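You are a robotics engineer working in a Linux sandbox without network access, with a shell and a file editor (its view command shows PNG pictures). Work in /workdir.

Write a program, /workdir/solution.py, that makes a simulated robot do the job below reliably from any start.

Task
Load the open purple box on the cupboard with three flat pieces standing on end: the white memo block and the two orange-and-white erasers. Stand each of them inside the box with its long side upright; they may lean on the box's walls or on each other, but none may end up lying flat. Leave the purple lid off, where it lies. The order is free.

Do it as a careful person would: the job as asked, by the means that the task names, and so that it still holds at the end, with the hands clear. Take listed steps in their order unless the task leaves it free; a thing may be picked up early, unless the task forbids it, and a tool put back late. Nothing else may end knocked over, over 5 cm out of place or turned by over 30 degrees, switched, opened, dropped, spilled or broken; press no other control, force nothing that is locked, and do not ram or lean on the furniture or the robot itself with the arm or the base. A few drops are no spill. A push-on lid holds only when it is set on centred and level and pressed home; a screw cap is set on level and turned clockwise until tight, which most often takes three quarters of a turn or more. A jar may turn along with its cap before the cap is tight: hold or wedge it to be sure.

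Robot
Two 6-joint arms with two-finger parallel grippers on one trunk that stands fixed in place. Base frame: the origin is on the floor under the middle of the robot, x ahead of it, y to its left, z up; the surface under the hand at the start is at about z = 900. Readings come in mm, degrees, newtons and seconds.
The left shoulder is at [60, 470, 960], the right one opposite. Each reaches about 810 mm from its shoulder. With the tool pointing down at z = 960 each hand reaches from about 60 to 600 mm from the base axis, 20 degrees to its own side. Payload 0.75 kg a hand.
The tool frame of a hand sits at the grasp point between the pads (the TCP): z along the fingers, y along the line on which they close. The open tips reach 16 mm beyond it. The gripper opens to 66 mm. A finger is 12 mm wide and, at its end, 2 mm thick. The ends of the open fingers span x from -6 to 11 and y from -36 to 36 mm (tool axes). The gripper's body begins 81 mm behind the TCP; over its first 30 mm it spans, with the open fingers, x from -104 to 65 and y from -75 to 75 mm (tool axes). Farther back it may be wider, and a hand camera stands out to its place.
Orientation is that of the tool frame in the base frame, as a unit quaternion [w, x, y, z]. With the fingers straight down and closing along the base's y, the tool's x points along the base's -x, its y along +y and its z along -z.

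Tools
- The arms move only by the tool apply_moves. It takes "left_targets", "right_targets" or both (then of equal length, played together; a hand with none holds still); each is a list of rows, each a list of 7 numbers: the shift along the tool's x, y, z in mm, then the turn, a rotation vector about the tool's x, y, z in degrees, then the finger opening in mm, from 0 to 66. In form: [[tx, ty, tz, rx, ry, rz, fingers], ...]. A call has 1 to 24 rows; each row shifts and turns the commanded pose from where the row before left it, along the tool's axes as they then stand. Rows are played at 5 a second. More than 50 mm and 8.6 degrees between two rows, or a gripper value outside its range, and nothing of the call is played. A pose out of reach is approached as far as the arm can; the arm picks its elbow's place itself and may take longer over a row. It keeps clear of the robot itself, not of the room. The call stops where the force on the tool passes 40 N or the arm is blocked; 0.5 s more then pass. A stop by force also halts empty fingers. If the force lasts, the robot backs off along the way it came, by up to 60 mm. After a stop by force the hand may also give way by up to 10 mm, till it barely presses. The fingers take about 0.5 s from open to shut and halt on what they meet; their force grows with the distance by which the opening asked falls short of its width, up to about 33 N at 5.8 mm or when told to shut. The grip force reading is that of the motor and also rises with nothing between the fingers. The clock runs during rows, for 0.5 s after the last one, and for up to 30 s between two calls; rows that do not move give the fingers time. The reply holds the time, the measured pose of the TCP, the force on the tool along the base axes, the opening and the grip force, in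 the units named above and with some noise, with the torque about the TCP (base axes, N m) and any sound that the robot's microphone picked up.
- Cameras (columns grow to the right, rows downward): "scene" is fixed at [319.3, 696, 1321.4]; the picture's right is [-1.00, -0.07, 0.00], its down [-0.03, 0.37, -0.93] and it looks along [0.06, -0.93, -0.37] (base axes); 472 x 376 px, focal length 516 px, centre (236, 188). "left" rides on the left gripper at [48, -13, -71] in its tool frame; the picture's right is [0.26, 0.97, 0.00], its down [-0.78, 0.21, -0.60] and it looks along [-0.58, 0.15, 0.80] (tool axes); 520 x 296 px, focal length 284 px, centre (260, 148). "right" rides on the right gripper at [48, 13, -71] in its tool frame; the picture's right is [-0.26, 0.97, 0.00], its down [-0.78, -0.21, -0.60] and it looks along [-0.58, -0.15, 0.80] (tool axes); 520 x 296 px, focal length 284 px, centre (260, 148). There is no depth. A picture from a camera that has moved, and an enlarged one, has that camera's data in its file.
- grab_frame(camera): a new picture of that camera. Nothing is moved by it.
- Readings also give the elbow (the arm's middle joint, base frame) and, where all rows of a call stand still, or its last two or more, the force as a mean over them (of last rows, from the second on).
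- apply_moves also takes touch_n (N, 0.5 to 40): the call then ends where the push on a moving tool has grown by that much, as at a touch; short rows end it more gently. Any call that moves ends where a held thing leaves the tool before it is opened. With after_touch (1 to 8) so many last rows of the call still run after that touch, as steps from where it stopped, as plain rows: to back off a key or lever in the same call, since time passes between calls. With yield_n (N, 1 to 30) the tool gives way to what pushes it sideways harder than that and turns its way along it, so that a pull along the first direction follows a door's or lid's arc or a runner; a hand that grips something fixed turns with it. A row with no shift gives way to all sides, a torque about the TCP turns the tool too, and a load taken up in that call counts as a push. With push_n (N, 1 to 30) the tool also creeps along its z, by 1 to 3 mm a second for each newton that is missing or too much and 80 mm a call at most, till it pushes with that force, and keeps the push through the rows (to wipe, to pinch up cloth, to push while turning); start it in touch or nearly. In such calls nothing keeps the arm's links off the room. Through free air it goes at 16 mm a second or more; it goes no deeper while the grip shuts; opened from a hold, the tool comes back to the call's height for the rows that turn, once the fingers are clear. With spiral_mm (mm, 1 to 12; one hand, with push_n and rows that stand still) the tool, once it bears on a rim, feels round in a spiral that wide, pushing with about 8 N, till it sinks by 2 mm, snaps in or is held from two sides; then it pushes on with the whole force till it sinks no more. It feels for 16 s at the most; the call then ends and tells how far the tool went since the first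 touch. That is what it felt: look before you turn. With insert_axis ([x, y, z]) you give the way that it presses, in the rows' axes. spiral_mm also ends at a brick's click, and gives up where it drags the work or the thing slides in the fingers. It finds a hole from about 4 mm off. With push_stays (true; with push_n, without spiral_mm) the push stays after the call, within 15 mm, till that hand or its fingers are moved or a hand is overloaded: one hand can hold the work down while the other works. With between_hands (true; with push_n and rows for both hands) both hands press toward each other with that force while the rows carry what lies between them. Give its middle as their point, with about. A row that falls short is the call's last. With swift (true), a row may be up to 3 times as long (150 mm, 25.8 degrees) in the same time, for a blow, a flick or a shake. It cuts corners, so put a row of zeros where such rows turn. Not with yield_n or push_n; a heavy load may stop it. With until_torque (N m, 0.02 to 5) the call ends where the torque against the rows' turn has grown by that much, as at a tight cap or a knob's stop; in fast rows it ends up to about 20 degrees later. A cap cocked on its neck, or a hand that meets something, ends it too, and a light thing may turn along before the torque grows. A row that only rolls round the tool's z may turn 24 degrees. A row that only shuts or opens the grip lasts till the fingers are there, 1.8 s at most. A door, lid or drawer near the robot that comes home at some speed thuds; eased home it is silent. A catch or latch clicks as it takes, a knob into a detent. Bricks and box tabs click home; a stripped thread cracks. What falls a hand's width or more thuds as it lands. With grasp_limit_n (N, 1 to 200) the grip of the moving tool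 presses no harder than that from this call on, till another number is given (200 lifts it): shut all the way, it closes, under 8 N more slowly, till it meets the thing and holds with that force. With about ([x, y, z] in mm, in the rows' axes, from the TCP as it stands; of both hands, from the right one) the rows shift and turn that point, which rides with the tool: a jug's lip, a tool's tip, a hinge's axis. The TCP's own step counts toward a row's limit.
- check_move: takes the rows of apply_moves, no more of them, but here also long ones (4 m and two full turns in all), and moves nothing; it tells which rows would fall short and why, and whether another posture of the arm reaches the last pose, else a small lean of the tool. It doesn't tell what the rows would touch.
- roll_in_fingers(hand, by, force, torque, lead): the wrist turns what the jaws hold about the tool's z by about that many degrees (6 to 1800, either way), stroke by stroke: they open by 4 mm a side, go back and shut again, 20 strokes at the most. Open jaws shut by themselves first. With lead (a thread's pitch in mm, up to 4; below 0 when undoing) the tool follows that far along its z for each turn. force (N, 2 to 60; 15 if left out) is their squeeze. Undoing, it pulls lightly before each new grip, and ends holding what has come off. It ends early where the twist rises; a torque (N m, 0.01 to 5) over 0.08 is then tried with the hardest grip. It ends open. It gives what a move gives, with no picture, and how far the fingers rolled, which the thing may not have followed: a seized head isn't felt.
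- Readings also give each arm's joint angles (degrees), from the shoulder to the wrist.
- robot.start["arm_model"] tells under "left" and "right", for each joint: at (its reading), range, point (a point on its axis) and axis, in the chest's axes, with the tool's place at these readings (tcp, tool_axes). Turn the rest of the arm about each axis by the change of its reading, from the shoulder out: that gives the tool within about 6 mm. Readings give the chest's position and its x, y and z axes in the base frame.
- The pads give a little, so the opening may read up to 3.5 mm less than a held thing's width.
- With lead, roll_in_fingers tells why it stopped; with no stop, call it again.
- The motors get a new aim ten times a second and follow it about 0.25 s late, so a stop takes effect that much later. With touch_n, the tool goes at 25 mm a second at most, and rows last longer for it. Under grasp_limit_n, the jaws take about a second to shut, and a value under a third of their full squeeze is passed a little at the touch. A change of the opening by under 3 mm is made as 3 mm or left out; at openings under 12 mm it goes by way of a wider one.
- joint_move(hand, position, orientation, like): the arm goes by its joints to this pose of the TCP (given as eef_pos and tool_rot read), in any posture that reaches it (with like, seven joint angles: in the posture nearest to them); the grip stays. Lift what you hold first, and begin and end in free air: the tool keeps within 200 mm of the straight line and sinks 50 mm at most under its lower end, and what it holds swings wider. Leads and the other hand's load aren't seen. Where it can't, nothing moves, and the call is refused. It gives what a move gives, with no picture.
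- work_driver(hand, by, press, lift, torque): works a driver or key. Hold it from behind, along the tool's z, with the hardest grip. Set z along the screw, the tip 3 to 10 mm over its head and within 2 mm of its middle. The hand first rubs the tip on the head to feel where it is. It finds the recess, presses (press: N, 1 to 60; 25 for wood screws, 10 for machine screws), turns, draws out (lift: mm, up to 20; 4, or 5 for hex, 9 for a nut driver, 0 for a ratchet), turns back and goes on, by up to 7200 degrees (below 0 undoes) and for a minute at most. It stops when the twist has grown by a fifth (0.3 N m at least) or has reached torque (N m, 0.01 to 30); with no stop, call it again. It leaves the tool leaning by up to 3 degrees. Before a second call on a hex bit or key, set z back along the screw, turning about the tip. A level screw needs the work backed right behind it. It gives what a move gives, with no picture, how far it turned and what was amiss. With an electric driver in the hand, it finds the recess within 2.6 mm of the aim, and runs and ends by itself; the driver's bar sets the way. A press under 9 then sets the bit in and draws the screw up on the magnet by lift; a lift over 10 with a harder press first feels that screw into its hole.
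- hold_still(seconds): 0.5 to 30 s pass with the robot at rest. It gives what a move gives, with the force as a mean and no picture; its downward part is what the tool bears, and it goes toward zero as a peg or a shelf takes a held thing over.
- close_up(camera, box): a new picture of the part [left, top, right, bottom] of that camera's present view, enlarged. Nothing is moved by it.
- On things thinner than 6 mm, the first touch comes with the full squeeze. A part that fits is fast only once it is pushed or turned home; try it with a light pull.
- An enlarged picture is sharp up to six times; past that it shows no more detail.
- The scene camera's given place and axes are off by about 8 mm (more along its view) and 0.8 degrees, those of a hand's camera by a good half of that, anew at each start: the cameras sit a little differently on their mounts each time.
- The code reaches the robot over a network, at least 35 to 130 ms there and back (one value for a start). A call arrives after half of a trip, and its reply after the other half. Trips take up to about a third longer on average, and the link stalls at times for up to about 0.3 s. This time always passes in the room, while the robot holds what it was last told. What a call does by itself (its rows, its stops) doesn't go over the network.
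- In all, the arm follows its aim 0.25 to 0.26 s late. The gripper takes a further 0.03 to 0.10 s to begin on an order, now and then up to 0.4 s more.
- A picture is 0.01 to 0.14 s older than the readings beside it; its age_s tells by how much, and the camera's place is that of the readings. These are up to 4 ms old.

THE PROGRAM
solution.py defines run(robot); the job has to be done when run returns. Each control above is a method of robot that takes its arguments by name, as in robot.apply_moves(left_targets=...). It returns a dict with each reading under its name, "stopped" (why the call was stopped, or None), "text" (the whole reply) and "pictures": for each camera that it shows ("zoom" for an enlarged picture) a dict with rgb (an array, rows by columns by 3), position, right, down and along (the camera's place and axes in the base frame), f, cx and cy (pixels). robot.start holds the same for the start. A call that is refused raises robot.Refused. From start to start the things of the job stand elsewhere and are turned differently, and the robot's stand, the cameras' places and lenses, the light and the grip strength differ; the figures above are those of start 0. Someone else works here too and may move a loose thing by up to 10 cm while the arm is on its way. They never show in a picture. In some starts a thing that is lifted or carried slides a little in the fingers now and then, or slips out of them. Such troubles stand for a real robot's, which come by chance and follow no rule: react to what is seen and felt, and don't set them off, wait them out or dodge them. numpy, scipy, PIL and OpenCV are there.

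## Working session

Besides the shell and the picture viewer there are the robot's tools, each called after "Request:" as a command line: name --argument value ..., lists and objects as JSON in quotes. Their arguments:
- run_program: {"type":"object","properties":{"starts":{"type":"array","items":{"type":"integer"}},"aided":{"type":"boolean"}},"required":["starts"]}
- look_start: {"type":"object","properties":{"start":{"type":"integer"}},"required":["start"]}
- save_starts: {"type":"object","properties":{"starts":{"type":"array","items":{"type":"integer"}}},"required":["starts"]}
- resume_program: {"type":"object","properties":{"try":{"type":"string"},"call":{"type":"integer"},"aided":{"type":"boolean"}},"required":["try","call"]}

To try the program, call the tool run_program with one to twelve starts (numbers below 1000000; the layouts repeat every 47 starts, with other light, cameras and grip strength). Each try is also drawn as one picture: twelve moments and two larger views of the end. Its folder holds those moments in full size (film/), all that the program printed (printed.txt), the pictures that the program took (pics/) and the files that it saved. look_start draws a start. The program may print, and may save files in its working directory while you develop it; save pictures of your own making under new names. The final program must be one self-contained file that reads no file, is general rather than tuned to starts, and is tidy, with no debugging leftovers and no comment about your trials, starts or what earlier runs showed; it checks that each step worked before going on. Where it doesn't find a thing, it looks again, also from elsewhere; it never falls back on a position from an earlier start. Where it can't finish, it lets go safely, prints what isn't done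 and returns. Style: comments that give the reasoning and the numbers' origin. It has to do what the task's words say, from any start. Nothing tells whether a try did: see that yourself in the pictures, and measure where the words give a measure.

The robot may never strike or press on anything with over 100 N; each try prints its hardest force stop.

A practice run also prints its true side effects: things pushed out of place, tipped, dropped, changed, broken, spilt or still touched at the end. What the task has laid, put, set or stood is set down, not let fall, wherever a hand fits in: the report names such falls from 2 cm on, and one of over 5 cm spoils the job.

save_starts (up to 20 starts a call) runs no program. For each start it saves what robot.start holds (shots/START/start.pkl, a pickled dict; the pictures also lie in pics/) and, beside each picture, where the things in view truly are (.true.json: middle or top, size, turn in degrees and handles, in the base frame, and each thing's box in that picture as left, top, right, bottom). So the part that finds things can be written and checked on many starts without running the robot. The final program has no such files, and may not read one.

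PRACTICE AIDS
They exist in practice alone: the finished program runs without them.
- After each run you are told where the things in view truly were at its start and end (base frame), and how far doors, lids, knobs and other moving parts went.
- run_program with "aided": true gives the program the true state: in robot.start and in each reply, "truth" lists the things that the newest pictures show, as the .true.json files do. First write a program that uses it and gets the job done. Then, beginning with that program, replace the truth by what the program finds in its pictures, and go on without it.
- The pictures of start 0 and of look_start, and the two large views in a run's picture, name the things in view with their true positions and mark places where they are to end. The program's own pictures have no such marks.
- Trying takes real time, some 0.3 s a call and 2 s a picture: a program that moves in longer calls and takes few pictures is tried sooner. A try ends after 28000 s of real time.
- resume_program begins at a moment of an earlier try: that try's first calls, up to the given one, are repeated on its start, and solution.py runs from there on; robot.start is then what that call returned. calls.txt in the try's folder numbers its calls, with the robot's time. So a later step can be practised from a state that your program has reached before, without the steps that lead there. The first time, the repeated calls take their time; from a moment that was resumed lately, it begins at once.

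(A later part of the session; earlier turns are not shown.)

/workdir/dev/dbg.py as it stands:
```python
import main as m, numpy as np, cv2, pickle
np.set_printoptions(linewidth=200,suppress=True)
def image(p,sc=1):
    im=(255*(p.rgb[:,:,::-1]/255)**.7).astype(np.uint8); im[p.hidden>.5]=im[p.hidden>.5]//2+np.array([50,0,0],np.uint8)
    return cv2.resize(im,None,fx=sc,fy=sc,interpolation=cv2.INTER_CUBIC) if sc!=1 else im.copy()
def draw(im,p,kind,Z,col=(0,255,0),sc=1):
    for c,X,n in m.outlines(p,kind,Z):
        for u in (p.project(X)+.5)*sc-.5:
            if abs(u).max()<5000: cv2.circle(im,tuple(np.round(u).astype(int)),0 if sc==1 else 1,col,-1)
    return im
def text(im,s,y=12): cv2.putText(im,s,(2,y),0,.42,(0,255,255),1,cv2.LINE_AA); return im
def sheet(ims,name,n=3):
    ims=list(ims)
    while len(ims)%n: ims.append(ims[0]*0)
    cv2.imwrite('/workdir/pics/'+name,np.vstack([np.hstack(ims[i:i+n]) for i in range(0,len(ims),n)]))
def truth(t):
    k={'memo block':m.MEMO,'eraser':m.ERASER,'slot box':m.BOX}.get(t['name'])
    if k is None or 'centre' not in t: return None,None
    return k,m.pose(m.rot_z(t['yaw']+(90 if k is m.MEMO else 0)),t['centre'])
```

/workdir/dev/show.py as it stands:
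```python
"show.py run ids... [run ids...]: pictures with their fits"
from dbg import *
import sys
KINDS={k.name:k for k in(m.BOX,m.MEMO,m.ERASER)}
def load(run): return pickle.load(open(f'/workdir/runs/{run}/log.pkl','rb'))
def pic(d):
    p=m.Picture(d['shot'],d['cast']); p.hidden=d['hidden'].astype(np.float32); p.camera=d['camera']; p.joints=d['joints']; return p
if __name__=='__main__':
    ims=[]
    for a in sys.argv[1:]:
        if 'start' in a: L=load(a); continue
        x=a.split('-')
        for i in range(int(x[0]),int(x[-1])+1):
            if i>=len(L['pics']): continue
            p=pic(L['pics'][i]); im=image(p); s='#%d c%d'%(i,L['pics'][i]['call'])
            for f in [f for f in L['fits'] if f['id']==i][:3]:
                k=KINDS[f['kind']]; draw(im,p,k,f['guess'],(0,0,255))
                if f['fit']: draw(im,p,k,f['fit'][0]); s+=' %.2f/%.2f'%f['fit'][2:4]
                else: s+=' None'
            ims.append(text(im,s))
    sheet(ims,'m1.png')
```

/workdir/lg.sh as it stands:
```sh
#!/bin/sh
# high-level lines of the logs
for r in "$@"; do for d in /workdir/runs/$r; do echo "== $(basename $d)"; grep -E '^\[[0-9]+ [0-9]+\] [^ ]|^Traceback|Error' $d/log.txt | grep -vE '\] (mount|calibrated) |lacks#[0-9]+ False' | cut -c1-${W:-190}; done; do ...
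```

```bash
cd /workdir; W=200 ./lg.sh '033_start165' | head -70; cat dev/t5.out | wc -l
```

```text
== 033_start165
[76 85] LOOK FAILED #27 eraser
[122 127] PICK eraser right -1 35 cost 2.5
[137 154] hoist [[459.0, -163.0, 957.0], [459.0, -123.0, 957.0], [459.0, -123.0, 1037.0]] 0.0s
[149 172] hold#58 True 0.96/0.63 [ 2.3  0.2  3.1  0.   7.  -0.2] at [ 572.   -50.5 1021. ] yaw -127.8 tilt 93.3 w 20.9 
[167 190] lowered [ 1.8  1.3  2.7  0.  -0.4  0.1]
[167 190] let go [613.8  10.3 937.3] yaw 61.3 tilt 86.7 q [24. 55.]
[176 200] standing#68 False eras 0.03/0.74 [613.2   8.9 934.2] lean 1
[182 202] standing#72 False eras None [613.3   9.2 934.3] lean 0
[188 205] standing#76 False eras 0.07/1.00 [613.1   9.  934.8] lean 1
[196 214] standing#80 False eras 0.37/0.98 [613.3   8.4 934.8] lean 1
[204 221] standing#84 False eras 0.29/0.90 [613.1   9.  934.5] lean 1
[210 227] standing#88 False eras 0.36/0.93 [613.3   8.7 934.5] lean 0
[218 235] standing#92 False eras None [613.    8.2 934. ] lean 0
[224 241] standing#96 False eras 0.20/1.00 [613.4   8.1 934.4] lean 0
[230 243] standing#100 False eras 0.32/1.00 [613.6   8.  934.3] lean 0
[236 249] standing#104 False eras 0.50/0.94 [613.3   8.4 934.3] lean 1
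[263 282] inspected, unseen ['eraser']
[263 282] PUT done 
[289 310] PICK eraser left 1 20 cost 0.0
[304 334] hoist [[518.0, 150.0, 1037.0]] 0.0s
[307 337] hold#131 True 0.91/0.69 [0.1 0.2 2.5 0.5 3.7 0.5] at [ 524.9  129.1 1018.7] yaw -76.1 tilt 3.9 w 20.9 
[307 337] LAY [471.6 130.1 919.6]
[307 337] hoist [[473.0, 132.0, 1037.0]] 0.0s
[313 345] lowered [ 0.5 -0.7 -0.3 -0.4 -0.2  0.1]
[313 345] let go [460.7 108.7 907.4] yaw -120.9 tilt 3.5 q [62. 79.]
[321 355] PICK eraser right -1 35 cost 2.8
[338 380] hoist [[436.0, 70.0, 1037.0]] 0.0s
[341 382] hold#145 True 0.96/0.61 [ 0.2  0.2  3.5 -0.6  4.2 -0.4] at [ 452.4   96.  1023.1] yaw -120.6 tilt 3.3 w 20.9 
[363 407] lowered [ 0.9  1.4  2.   0.7 -0.2 -0.4]
[363 407] let go [632.1 -24.8 937.2] yaw -105.4 tilt 90.7 q [46. 39.]
[372 416] PUT done 
[398 442] DRAW [679.8 126.9 907.1] yaw 96.2 tilt 0.0 -> [640.9 158.3] open 19
[412 468] drawn [609.1 185.1 907. ] yaw 100.3 tilt 0.1
[412 468] PICK memo block left -1 25 cost 4.2
[427 483] hoist [[602.0, 219.0, 960.0], [582.0, 239.0, 960.0], [582.0, 239.0, 1040.0]] 0.0s
[439 499] hold#183 True 1.00/0.81 [ 0.5  0.1  1.  -0.4  2.  -0.3] at [ 469.2   97.2 1030.6] yaw 70.7 tilt 89.9 w 57.0 
[457 518] lowered [-0.5 -0.6 10.2  0.  -0.4 -0.4]
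[457 518] let go [586.2 -14.2 955.2] yaw -14.0 tilt 88.4 q [45. 47.]
[466 526] standing#193 False memo None [585.4 -14.  945.5] lean 1
[472 531] standing#197 False memo None [585.2 -14.  944.4] lean 0
[478 537] standing#201 False memo None [585.2 -13.7 944.9] lean 0
[484 540] standing#205 False memo None [585.1 -13.4 944.7] lean 0
[492 547] standing#209 False memo 0.16/0.88 [584.  -13.2 944.8] lean 0
[500 555] standing#213 False memo 0.41/0.78 [585.  -13.4 944. ] lean 1
[506 558] standing#217 False memo 0.37/0.89 [584.8 -13.2 945.2] lean 1
[514 566] standing#221 False memo None [584.9 -13.5 945.3] lean 0
[522 575] standing#225 False memo 0.36/0.95 [584.9 -13.2 944.5] lean 1
[530 583] standing#229 False memo 0.10/0.78 [584.8 -13.4 944.3] lean 1
[564 608] inspected, unseen ['memo block']
[564 608] PUT done 
[571 614] standing#250 False eras 0.81/0.68 [613.5   8.3 934.1] lean 0
[573 614] standing#252 False memo None [585.1 -14.  944.2] lean 0
[578 620] standing#255 False eras 0.60/1.00 [613.3   8.7 934.5] lean 1
[580 620] standing#257 False memo None [584.9 -13.5 944.9] lean 0
[586 624] standing#261 False eras None [613.3   8.7 934.3] lean 1
[588 624] standing#263 False memo None [584.8 -13.2 944.7] lean 0
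[596 632] standing#267 False eras None [612.5   8.8 935. ] lean 0
[598 632] standing#269 False memo 0.35/0.79 [584.  -13.3 945.1] lean 0
[606 639] standing#273 False eras None [613.3   9.1 934.3] lean 0
[608 639] standing#275 False memo 0.38/0.78 [584.8 -13.1 944.3] lean 1
[614 643] standing#279 False eras None [613.4   9.2 934.6] lean 0
[624 651] standing#285 False eras None [613.4   8.5 934.8] lean 0
[632 660] standing#289 False eras None [613.5   8.8 934.4] lean 0
[640 668] standing#293 False eras None [613.1   8.8 934.3] lean 0
[667 698] inspected, unseen ['eraser']
51
```

View /workdir/runs/033_start165/film.png

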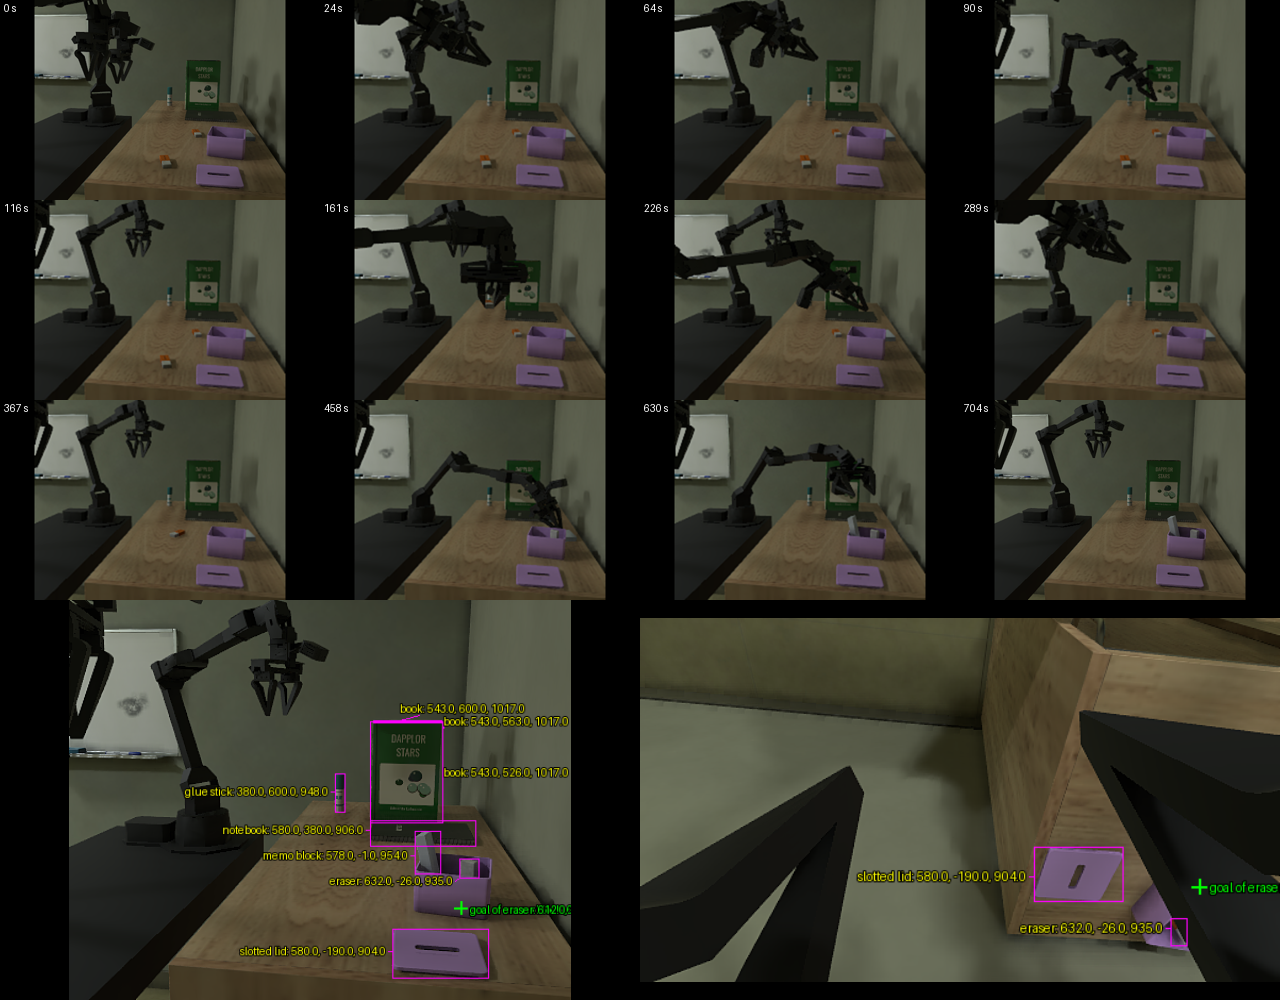

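```bash
cd /workdir; awk -F'[][ ]' '$2>=147 && $2<=178' runs/033_start165/log.txt | cut -c1-190; cd dev; python3 show.py 033_start165 61-68 70 72 74 76 
```

```text
[147 172]   move right [ 562.6  -63.7 1049.7] err [ 0.  -0.2 -1.  -0.2  0.1  0.1] q [ 34.  29.  65.  26.  40. 147.] F [22.9, 14.6, 4.0]
[149 172] hold#58 True 0.96/0.63 [ 2.3  0.2  3.1  0.   7.  -0.2] at [ 572.   -50.5 1021. ] yaw -127.8 tilt 93.3 w 20.9 
[151 172]  seen#60 right box 1.00/0.67 spot 0 dc 0.7 [611.6 -23.4 928.9] yaw 170.4 tilt 0.1 d [-0.4  0.6  0. ]
[152 174]   swing right [ 561.7  -63.4 1054.5] q [ 35.  33.  55.  18.  51. 156.] dq [-0.  -0.2 -0.1  0.2  0.1 -0.1]
[153 176]   move right [ 590.8  -21.3 1031.7] err [-0.7 -0.   0.7  0.1  0.1  0.2] q [ 37.  49.  29.  14.  60. 161.] F [-19.8, -14.9, -5.5]
[155 176]  hold#62 True 0.96/0.64 [ 0.2 -0.1 -0.3  0.   0.1  0.1] at [ 597.3  -10.7 1003.2] yaw 52.4 tilt 86.6 w 20.9 
[157 176]  seen#64 right box 1.00/0.54 spot 0 dc 2.6 [611.6 -23.6 928.9] yaw 170.4 tilt 0.5 d [-0.  -0.1 -0.1]
[158 177]   move right [ 590.9  -21.3 1031.2] err [ 0.8  0.8  0.4  0.3 -0.  -0.3] q [ 37.  50.  28.  14.  60. 161.] F [-25.1, -19.6, -7.3]
[158 177]   settle right [ 0.8  0.8  0.4  0.3 -0.  -0.3]
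[159 179]   move right [ 594.7  -15.7 1012.1] err [-0.3  0.8 -3.3  0.2  0.2 -0.1] q [ 37.  51.  30.  15.  57. 161.] F [6.1, 4.0, 6.6]
[160 180]   move right [598.6 -10.1 992.9] err [ 1.1  0.7  1.7 -0.1 -0.7  0.1] q [ 37.  53.  28.  14.  56. 160.] F [-14.1, -11.8, -1.1]
[161 182]   move right [602.5  -4.5 973.7] err [ 1.   1.8  0.1  0.6  0.  -0.4] q [ 37.  56.  27.  15.  54. 161.] F [-22.6, -17.4, -3.2]
[162 183]   move right [600.1  -6.3 978.7] err [ 2.  -1.6 -2.2 -0.  -0.3 -0.3] q [ 37.  54.  31.  14.  53. 160.] F [10.3, 8.2, -4.0]
[163 184]   move right [602.5  -4.5 973.7] err [-0.9  1.3 -0.   0.5  0.2 -0.2] q [ 38.  55.  29.  15.  54. 160.] F [-26.4, -20.6, -5.0]
[163 184]   settle right [-0.9  1.3 -0.   0.5  0.2 -0.2]
[164 186]   move right [604.5  -1.6 961.7] err [ 2.   0.3  4.5  0.2 -0.9 -0. ] q [ 38.  57.  27.  14.  53. 160.] F [-26.4, -19.3, -3.2]
[165 187]   move right [604.5  -1.6 958.7] err [ 0.2  0.9  8.7  0.  -0.6  0.2] q [ 38.  57.  26.  14.  54. 160.] F [11.1, 9.0, -0.9]
[166 189]   move right [604.5  -1.6 955.7] err [ 1.   0.6 10.3  0.5 -0.9  0.2] q [ 38.  56.  28.  15.  52. 159.] F [27.4, 21.3, 3.5]
[167 190]   move right [604.5  -1.6 963. ] err [ 1.8  1.3  3.4  0.  -0.4  0.1] q [ 38.  59.  24.  14.  55. 160.] F [9.2, 6.3, 6.4]
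[167 190] lowered [ 1.8  1.3  2.7  0.  -0.4  0.1]
[167 190] let go [613.8  10.3 937.3] yaw 61.3 tilt 86.7 q [24. 55.]
[168 193]   grip right 30.0 29.9 0.2
[169 195]   move right [602.1  -3.4 990.2] err [-0.2  0.6  0.4 -0.   0.   0.2] q [ 38.  60.  17.  13.  61. 162.] F [-13.7, -9.8, -1.6]
[170 196]   move right [ 590.9  -21.3 1031.2] err [ 0.7 -0.2  0.3 -0.2  0.2  0.3] q [ 37.  51.  26.  14.  61. 161.] F [27.1, 20.9, 5.4]
[171 198]   move right [ 562.   -63.4 1051.2] err [-0.3 -0.4  0.4 -0.1  0.   0.3] q [ 35.  33.  55.  18.  51. 155.] F [23.9, 17.6, 6.5]
[172 200]   grip right 66.0 66.0 0.0
[174 200]  seen#66 right box 1.00/0.73 spot 0 dc 0.7 [611.7 -23.5 928.8] yaw 170.3 tilt 0.1 d [ 0.1  0.1 -0.1]
[176 200] standing#68 False eras 0.03/0.74 [613.2   8.9 934.2] lean 1
[178 202]   jump right [ 522.1 -142.2 1158.2] q [ 34.   7.  82.   7.  31. 174.] dq [-0.   0.  -0.1 -0.5  0.   0.6]
```

View /workdir/pics/m1.png

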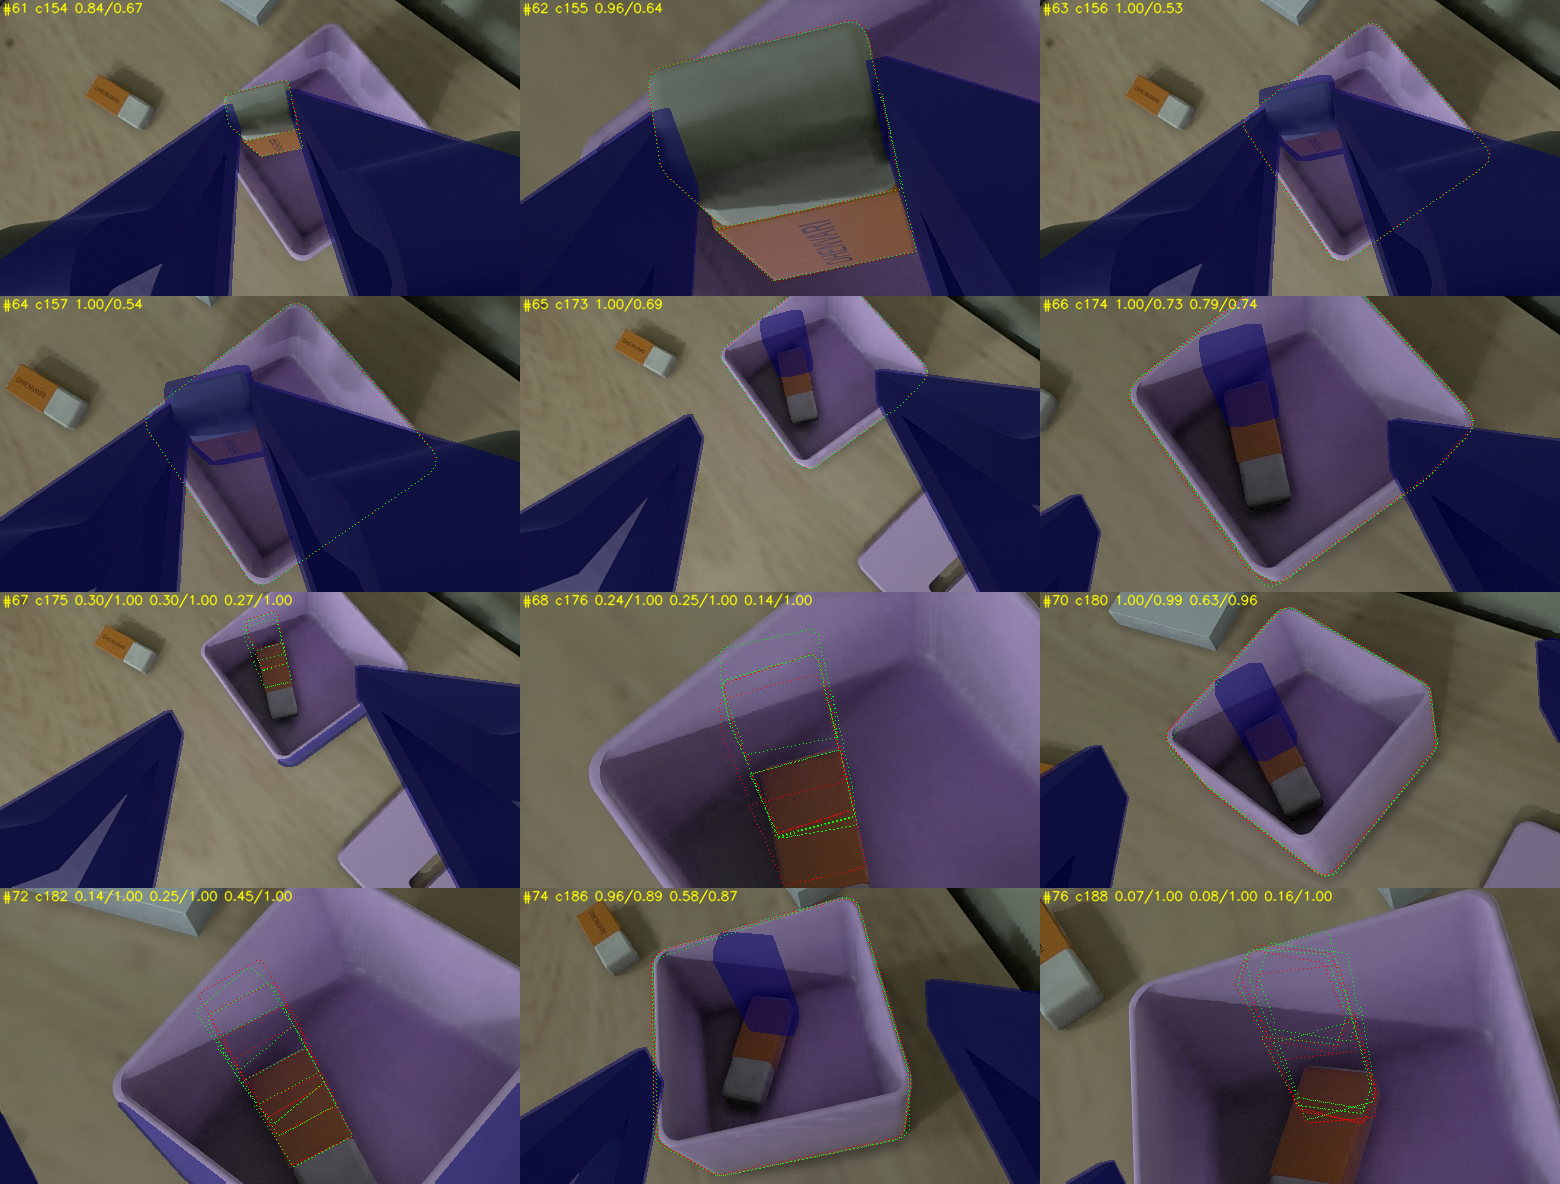

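```bash
cd /workdir; grep -E 'FAIL |Error' dev/t5.out | head; tail -3 dev/t5.out; ps aux | grep t5.py | head -3; wc -l src/*; cat src/h_job.py
```

```text
r161 box[497.  18.] | era l a35 c0.3 E72>152(128,0.1s) @35 h-56 l4 q76/23 | era r a35 c0.7 E80>137(72,0.1s) @36 h34 l4 q62/32 | mem l a35 c-0.9 E100>164(60,0.1s) @17 h-56 l2 q81/22 132s
r153 box[515. -92.] | era r a35 c0.4 E133>129(0,0.0s) @35 h84 l4 q67/55 | era l a30 c3.6 E104>160(60,0.1s) @24 h-61 l4 q46/29 | HOOK mem l[-39.  46.] c1.1 | mem r a35 c-0.8 E199>195(0,0.0s) @15 h84 l2 q76/54 197s
r142 box[620.  96.] | era l a35 c0.8 E117>159(40,0.0s) @35 h-69 l4 q46/51 | era l a35 c1.3 E64>159(100,0.1s) @30 h6 l4 q48/54 | mem l a30 c3.1 E93>155(60,0.1s) @17 h-79 l2 q46/59 154s
agent     7162  0.0  0.0   3528  2408 ?        S    11:37   0:00 xargs -P 8 -n 4 python3 t5.py r
  105 src/a_head.py
   60 src/b_shapes.py
  327 src/c_vision.py
  268 src/d_arm.py
   83 src/e_world.py
  322 src/f_plan.py
  287 src/g_scout.py
  403 src/h_job.py
 1855 total
# ----------------------------------------------------------------------------------- handling

GRIP = 28       # N; firm, since the pieces are pinched far from their middle
DETOUR = 3      # the cost of handling a piece twice: as much as an elbow that is 24 degrees too straight
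PINCH = np.array([4, 0, 12])      # the middle of the pinched patch, in the tool frame


class Job(Scout):

    def look_again(self, arm, piece):
        """From close by; a piece that is gone from there is forgotten, so that it is searched for."""
        before = piece.pose
        if not self.look(arm, piece, shown=.3):
            self.pieces.remove(piece)
            raise Trouble(f"the {piece.kind.name} is no longer where it was")
        if np.linalg.norm((piece.pose - before)[:2, 3]) > 15:
            raise Trouble(f"the {piece.kind.name} is not quite where it was")

    def is_held(self):
        return abs(self.load.arm.width - self.load.piece.kind.size[1]) < 4

    def check_hold(self):
        """Feels that the piece is still there, and measures how it sits in the fingers.
        Returns whether the picture showed that clearly."""
        arm, piece, hold, _ = self.load
        kind = piece.kind
        if not self.is_held():
            raise Trouble(f"the {kind.name} is not in the fingers")
        # Between the pads it can slide along x and z, and turn about y.
        axes = both_blocks(arm.mount[:3, :3].T)
        spread = axes @ np.diag([4, 1, 4, 1, 6, 1]) ** 2 @ axes.T
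        whole = self.view(arm, piece)
        close = self.enlarged(arm, piece, whole, inverse(arm.mount) @ hold)
        best, before = .68, inverse(arm.mount) @ hold
        for angle, slack in [(0, 1), (0, 4), (0, 10), (12, 6), (-12, 6), (25, 6), (-25, 6)]:
            guess = inverse(arm.mount) @ pose(rot_y(angle), PINCH - rot_y(angle) @ PINCH) @ hold
            rough = fit_thing(whole, kind, guess, spread, slack)
            fit = rough and fit_thing(close, kind, rough.seen, spread, min(slack, 2))
            if convincing(fit, best, .4):
                # A large slide is the less likely reading of a picture, so it has to fit all the better.
                worth = fit.match - np.abs(difference(fit.seen, before)).max() / 100
                if worth > best:
                    best, self.load = worth, self.load._replace(hold=arm.mount @ fit.seen)
            if best > .88:
                break
        return self.load.hold is not hold

    def hoist(self, plan):
        """Tool poses that take the held piece from just over its place up to carrying height.
        It is kept low until it is away from the cupboard's edges, in case it slips."""
        arm, piece, hold, _ = self.load
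        start = arm.within_reach(shifted(plan.over, (0, 0, 20)), 12)

        def room(way):
            return clearance(way, piece.kind.size[1], self.things(), (piece.kind, hold))

        for shift in [] if start is None else self.chart.refuges((start @ hold)[:3, 3]):
            low, high = shifted(start, shift), shifted(start, shift + (0, 0, 80))
            near, far = way_through(plan.over, start, low), way_through(shifted(start, shift / 2), low, high)
            if (all(arm.solve(tool, 10) is not None for tool in near + far)
                    and arm.solve(high, 25) is not None and room(near) > 3 and room(far) > 15):
                return [start, low, high]
        return [plan.lifted]

    def pick(self, piece, plan):
        """Takes the piece up, aiming afresh from each picture on the way to it."""
        arm, kind = plan.arm, piece.kind

        def aimed_afresh():
            fresh = plan_pick(arm, kind, piece.pose, plan.end, plan.tilt, self.things(piece), margin=0)
            if fresh is None:
                raise Trouble(f"the {kind.name} can't be taken as planned")
            return fresh

        arm.failed.append(plan.grasp)
        self.bring(arm, plan.look)
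        arm.grip(open_for(kind))
        self.look_again(arm, piece)
        plan = aimed_afresh()
        arm.move(plan.over, 8)
        arm.settle(plan.over, 3, 6)
        self.look_again(arm, piece)
        plan = aimed_afresh()
        arm.move(plan.grasp, 6, free=False)
        for _ in range(2):
            if not arm.settle(plan.grasp, 2, 1.5):
                raise Trouble(f"the fingers do not get round the {kind.name}")
            self.look_again(arm, piece)
            plan = aimed_afresh()
            if np.linalg.norm((arm.tool() - plan.grasp)[:3, 3]) < 3:
                break
        arm.grip(0, grasp_limit_n=GRIP)
        self.load, piece.spot = Load(arm, piece, inverse(arm.tool()) @ piece.pose, plan), None
        self.check_hold()
        grasp = arm.failed.pop()
        self.chart.clear_under(piece)
        arm.move(plan.over, 8)
        for tool in self.hoist(plan):
            arm.move(tool)
        if not self.check_hold():
            arm.failed.append(grasp)
            raise Trouble(f"the {kind.name} does not sit in the fingers as it was taken")

    def lower(self, start, down):
        """From start until the piece rests, which should be at down.  Returns False, with the hand
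        back at start, if it is stopped well short of that."""
        arm, way = self.load.arm, difference(start, down)
        # In stages, so that the hand presses but little on anything that is in its way.
        for height in np.linspace(way[2], 10, int(way[2] / 25) + 2)[1:]:
            halt = nudged(down, way * height / way[2])
            arm.move(halt, 6, free=False)
            if height > 10 and arm.tool()[2, 3] > halt[2, 3] + 10:
                break
        else:
            arm.settle(halt, 2, 8)
            for depth in (2, 5, 8):
                before = arm.tool()[2, 3]
                arm.move(shifted(down, (0, 0, -depth)), 3, free=False)
                gap = arm.tool()[2, 3] - down[2, 3]
                if gap < 1 or abs(before - arm.tool()[2, 3]) < 1:
                    break
            # A piece that has slid in the fingers touches early.  The arm yields by 1 mm a newton,
            # and would spring down by as much when it lets go.
            if gap < 16:
                if gap + depth > 6:
                    arm.move(shifted(down, (0, 0, gap - 3)), 3, free=False)
                return True
        arm.move(start, 8)
        return False

    def let_go(self, opening):
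        arm, piece, hold, _ = self.load
        piece.pose, self.load = arm.tool() @ hold, None
        arm.grip(opening)

    def lay(self, plan):
        """Lays the held piece flat on the cupboard, going the way of a Pick backwards."""
        arm, piece = self.load[:2]
        way = self.hoist(plan)[::-1] + [plan.over, plan.grasp]
        self.travel(arm, way[0])
        self.check_hold()
        sag = max(0, TABLE - carry(plan.grasp @ self.load.hold, piece.kind.hull)[:, 2].min())
        *way, over, down = (arm.within_reach(shifted(tool, (0, 0, sag)), 4) for tool in way[1:])
        for tool in way + [over]:
            arm.move(tool)
        if not self.lower(over, down):
            raise Trouble(f"something is under the {piece.kind.name}")
        self.let_go(open_for(piece.kind))
        arm.move(over, 8)
        self.rise(arm)
        self.look_after(arm, piece, plan.look)

    def look_after(self, arm, piece, tool):
        """Sees where a piece has got to; if it is not there, it is forgotten and searched for."""
        arm.grip(WIDE)
        self.travel(arm, arm.within_reach(tool))
        piece.pose = lying(piece.kind, *piece.pose[:2, 3], bearing(piece.pose[:, 0]))
        if not self.look(arm, piece):
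            self.pieces.remove(piece)

    def draw(self, piece, plan):
        """Slides a piece along the cupboard with the fingertips."""
        arm, planned = plan.arm, piece.pose
        arm.failed.append(plan.start)
        self.bring(arm, plan.look)
        self.look_again(arm, piece)
        before = piece.pose
        look, over, start, finish, clear, place = (shifted(each, (before - planned)[:3, 3]) for each in plan[2:8])
        arm.grip(plan.opening)
        arm.move(over, 8)
        arm.settle(over, 2, 3)
        piece.pose, piece.spot = place, None
        arm.move(start, 4, free=False)
        arm.move(finish, 5, free=False)
        arm.move(arm.within_reach(clear, 8), 10)
        self.look_after(arm, piece, shifted(look, (place - before)[:3, 3]))
        if np.linalg.norm((piece.pose - before)[:2, 3]) < 8:
            raise Trouble(f"the {piece.kind.name} does not slide")

    def vantage(self, arm, ready):
        """A pose near ready from which the camera sees the box past the fingers and their load."""
        picture, axes = self.view(arm), rot_z(bearing(ready[:, 2]))

        def worth(tool):
            shown = picture.shows(carry(inverse(tool @ arm.mount) @ self.box.pose, BOX.hull))
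            return min(shown, .6) - np.linalg.norm((tool - ready)[:3, 3]) / 700

        shifts = itertools.product((0, -30, -60), (0, -45, 45, -90, 90), (0, 40))
        tools = (arm.within_reach(shifted(ready, axes @ shift)) for shift in shifts)
        return max((tool for tool in tools if tool is not None), key=worth)

    def sees_box(self, arm):
        """Close to it the hand may hide the box's outline; its colour still tells that it is there."""
        if self.look(arm, self.box, shown=.2):
            return True
        picture = self.view(arm, self.box)
        return not picture.lacks("purple", carry(inverse(picture.camera) @ self.box.pose, BOX.hull))

    def aim_into_box(self):
        """Brings the held piece over the box, until neither has shifted since the way in was planned."""
        arm, piece, _, pick = self.load
        kind = piece.kind

        def updated(plan, before):
            """The plan for the same place in the box as it is now seen, or None if that won't do."""
            shift = (self.box.pose - before)[:3, 3]
            if np.linalg.norm(shift) > 10 or abs(wrapped(bearing(self.box.pose[:, 0]) - bearing(before[:, 0]), 90)) > 4:
                return None
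            stand = plan.stand._replace(place=shifted(plan.stand.place, shift))
            return plan_put(arm, kind, self.load.hold, stand, self.things(), margin=0)

        for _ in range(5):
            plan = best_put(arm, kind, self.load.hold, stands(kind, pick.end, self.box, self.standing()), self.things())
            if plan is None:
                break
            self.travel(arm, self.vantage(arm, plan.ready))
            before, measured = self.box.pose, self.check_hold()
            if not self.look(arm, self.box, shown=.2):
                self.find_box(arm)
            plan = updated(plan, before)
            if plan is None:
                continue
            self.travel(arm, plan.ready)
            arm.move(plan.entry)
            before, measured = self.box.pose, self.check_hold() or measured
            fresh = measured and self.sees_box(arm) and updated(plan, before)
            if fresh:
                return fresh
            arm.failed.append(plan.down)
            arm.move(plan.ready)
            if not measured:
                break
        raise Trouble(f"there is no way into the box with the {kind.name} as it is held")

    def put(self):
        """Stands the held piece in the box."""
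        arm, piece = self.load[:2]
        for _ in range(3):
            plan = self.aim_into_box()
            arm.failed.append(plan.down)
            arm.move(plan.entry, 8)
            arm.settle(plan.entry, 3, 6)
            if self.lower(plan.entry, plan.down):
                break
            arm.move(plan.ready)
        else:
            raise Trouble(f"the {piece.kind.name} does not go down into the box")
        arm.failed.pop()
        self.let_go(release_for(piece.kind))
        piece.pose, piece.standing = self.on_foot(piece), True
        early = (0, 0, max(0, arm.tool()[2, 3] - plan.down[2, 3]))
        arm.move(arm.within_reach(shifted(plan.off, early), 4), 4)
        arm.move(plan.entry, 10)
        arm.move(plan.ready, 20)
        arm.grip(WIDE)
        self.look(arm, self.box, shown=.25)
        if not self.seen_standing(arm, piece):
            self.inspect([piece])

    def box_floor(self):
        return self.box.pose[2, 3] - BOX.size[2] / 2 + BOX_FLOOR

    def on_foot(self, piece):
        """Where a piece that is let go nearly upright comes to stand on the box's floor."""
        up = piece.pose[:3, 0] * np.sign(piece.pose[2, 0])
        foot = piece.pose[:3, 3] - up * piece.kind.size[0] / 2
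        height = self.box_floor() + piece.kind.size[0] / 2
        return pose(turn(np.cross(up, (0, 0, 1)) / DEG) @ piece.pose[:3, :3], (*foot[:2], height))

    def seen_standing(self, arm, piece):
        """Whether the picture shows the piece upright in the box, near where it was left."""
        kind, whole = piece.kind, self.view(arm, piece)
        guess = inverse(whole.camera) @ piece.pose
        if whole.shows(carry(guess, kind.hull)) < .25:
            return False
        close = self.view(arm, piece, whole, whole.project(carry(guess, cuboid(kind.size + 16))))
        for lean, slack in ((1.5, 2), (1.5, 5), (1.5, 10), (8, 7)):       # it may also have tipped against something
            spread = level_spread(whole, 5, 2, lean, 8)
            rough = fit_thing(whole, kind, guess, spread, slack)
            fit = rough and fit_thing(close, kind, rough.seen, spread, 2)
            if convincing(fit, .6, .25):
                place = close.camera @ fit.seen
                if abs(place[2, 0]) > np.cos(25 * DEG) and np.linalg.norm((place - piece.pose)[:3, 3]) < 15:
                    if fit.shown > .5:
                        piece.pose = shifted(place, (0, 0, self.box_floor() - carry(place, kind.hull)[:, 2].min()))
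                    return True
        return False

    def inspect(self, pieces):
        """Looks into the box from several sides until each of pieces has been seen standing.
        One that isn't is looked for elsewhere; returns those that are nowhere to be seen."""
        unseen = list(pieces)
        for arm, aside in itertools.product(self.working(), (0, 40, -40, 20, -20)):
            # From as steeply above as the arm can reach.
            tools = (self.aimed(arm, self.box.pose[:3, 3], aside, tilt, 180) for tilt in range(35, 75, 5))
            tool = next((tool for tool in tools if tool is not None), None)
            if tool is not None and unseen:
                self.bring(arm, tool)
                if self.look(arm, self.box, shown=.25):
                    unseen = [piece for piece in unseen if not self.seen_standing(arm, piece)]
        if unseen:
            self.pieces = [piece for piece in self.pieces if piece not in unseen]
            self.sweep(self.working(), PIECES, [OVERLOOKS])
            # What is not found lying anywhere is most likely hidden behind another piece.
            for piece in list(unseen):
                if self.missing(piece.kind):
                    self.pieces.append(piece)
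                else:
                    unseen.remove(piece)
        return unseen

    def rise(self, arm):
        """Straight up, as far as the arm can, till the hand is clear of everything low."""
        here = arm.tool()
        high = arm.within_reach(shifted(here, (0, 0, TABLE + 160 - here[2, 3])), 12)
        if high is not None and here[2, 3] < TABLE + 150:
            arm.move(high, 15)

    def recover(self):
        """After a trouble: what is still held goes back to where it lay, and the hands go up."""
        if self.load:
            arm, piece = self.load[:2]
            arm.rest()
            if self.is_held():
                self.rise(arm)
                self.lay(self.load.pick)
            else:
                self.pieces.remove(piece)
                self.load = None
                if arm.tool()[2, 3] < TABLE + 40:       # it may be pinched askew
                    arm.grip(max(open_for(piece.kind), min(WIDE, arm.width + 8)))
        for arm in self.arms:
            self.rise(arm)
            if arm.opening < WIDE:
                arm.grip(WIDE)

    def advance(self, waiting):
        """Takes one piece a step further: into the box if an arm can do that with one grasp."""
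        stale = True
        # The erasers go first, to the far side, where the memo block before them fences them in.
        for _, group in itertools.groupby(sorted(waiting, key=lambda piece: piece.kind.name), lambda piece: piece.kind.name):
            options = [Options(self.working(), piece, self.box, self.things(piece)) for piece in group]
            plans = [(each.direct(each.piece.pose), each.piece, 0) for each in options]
            if not any(plan and plan.cost < 2 * DETOUR for plan, _, _ in plans):
                if stale:
                    self.make_chart()
                    stale = False
                for each in options:
                    self.chart.clear_under(each.piece)
                    plans.append((each.relay(self.chart) or each.draw(self.chart), each.piece, DETOUR))
            plan, piece, _ = min(plans, key=lambda entry: entry[0].cost + entry[2] if entry[0] else np.inf)
            if isinstance(plan, Pick):
                self.pick(piece, plan)
                return self.put()
            if isinstance(plan, Relay):
                self.pick(piece, plan.pick)
                return self.lay(plan.lay)
            if isinstance(plan, Draw):
                return self.draw(piece, plan)
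        self.pieces = self.standing()       # perhaps they are not quite as they were seen
        raise Trouble(f"neither arm can get at the {waiting[0].kind.name}")

    def step(self):
        """Does the next thing that is needed.  At the end returns what there is to report."""
        if self.chart is None:
            self.get_bearings()
        complete = self.sweep(self.working(), PIECES)
        waiting = [piece for piece in self.pieces if not piece.standing]
        if waiting:
            return self.advance(waiting)
        if not complete:
            raise Trouble("a piece is nowhere to be seen")
        unseen = self.inspect(self.pieces)
        if len(self.standing()) < 3:
            return None
        return "All three pieces were stood in the box." + "".join(
            f" The last look did not show one {piece.kind.name}." for piece in unseen)

    def do(self):
        report, troubles, upset = None, [], False
        for _ in range(60):
            try:
                if upset:
                    self.recover()
                    upset = False
                # Give up once the same thing has gone wrong six times, or too much has.
                if report or len(troubles) > 20 or any(troubles.count(each) > 5 for each in troubles):
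                    for arm in self.arms:
                        self.park(arm)
                    break
                report = self.step()
            except Trouble as trouble:
                print(f"Trouble: {trouble}.")
                troubles.append(str(trouble))
                upset = True
        left = [MEMO.name, ERASER.name, ERASER.name]
        for piece in self.standing():
            left.remove(piece.kind.name)
        print(report or f"Not done: not standing in the box: {', '.join(left)}.")


def run(robot):
    Job(robot).do()
```

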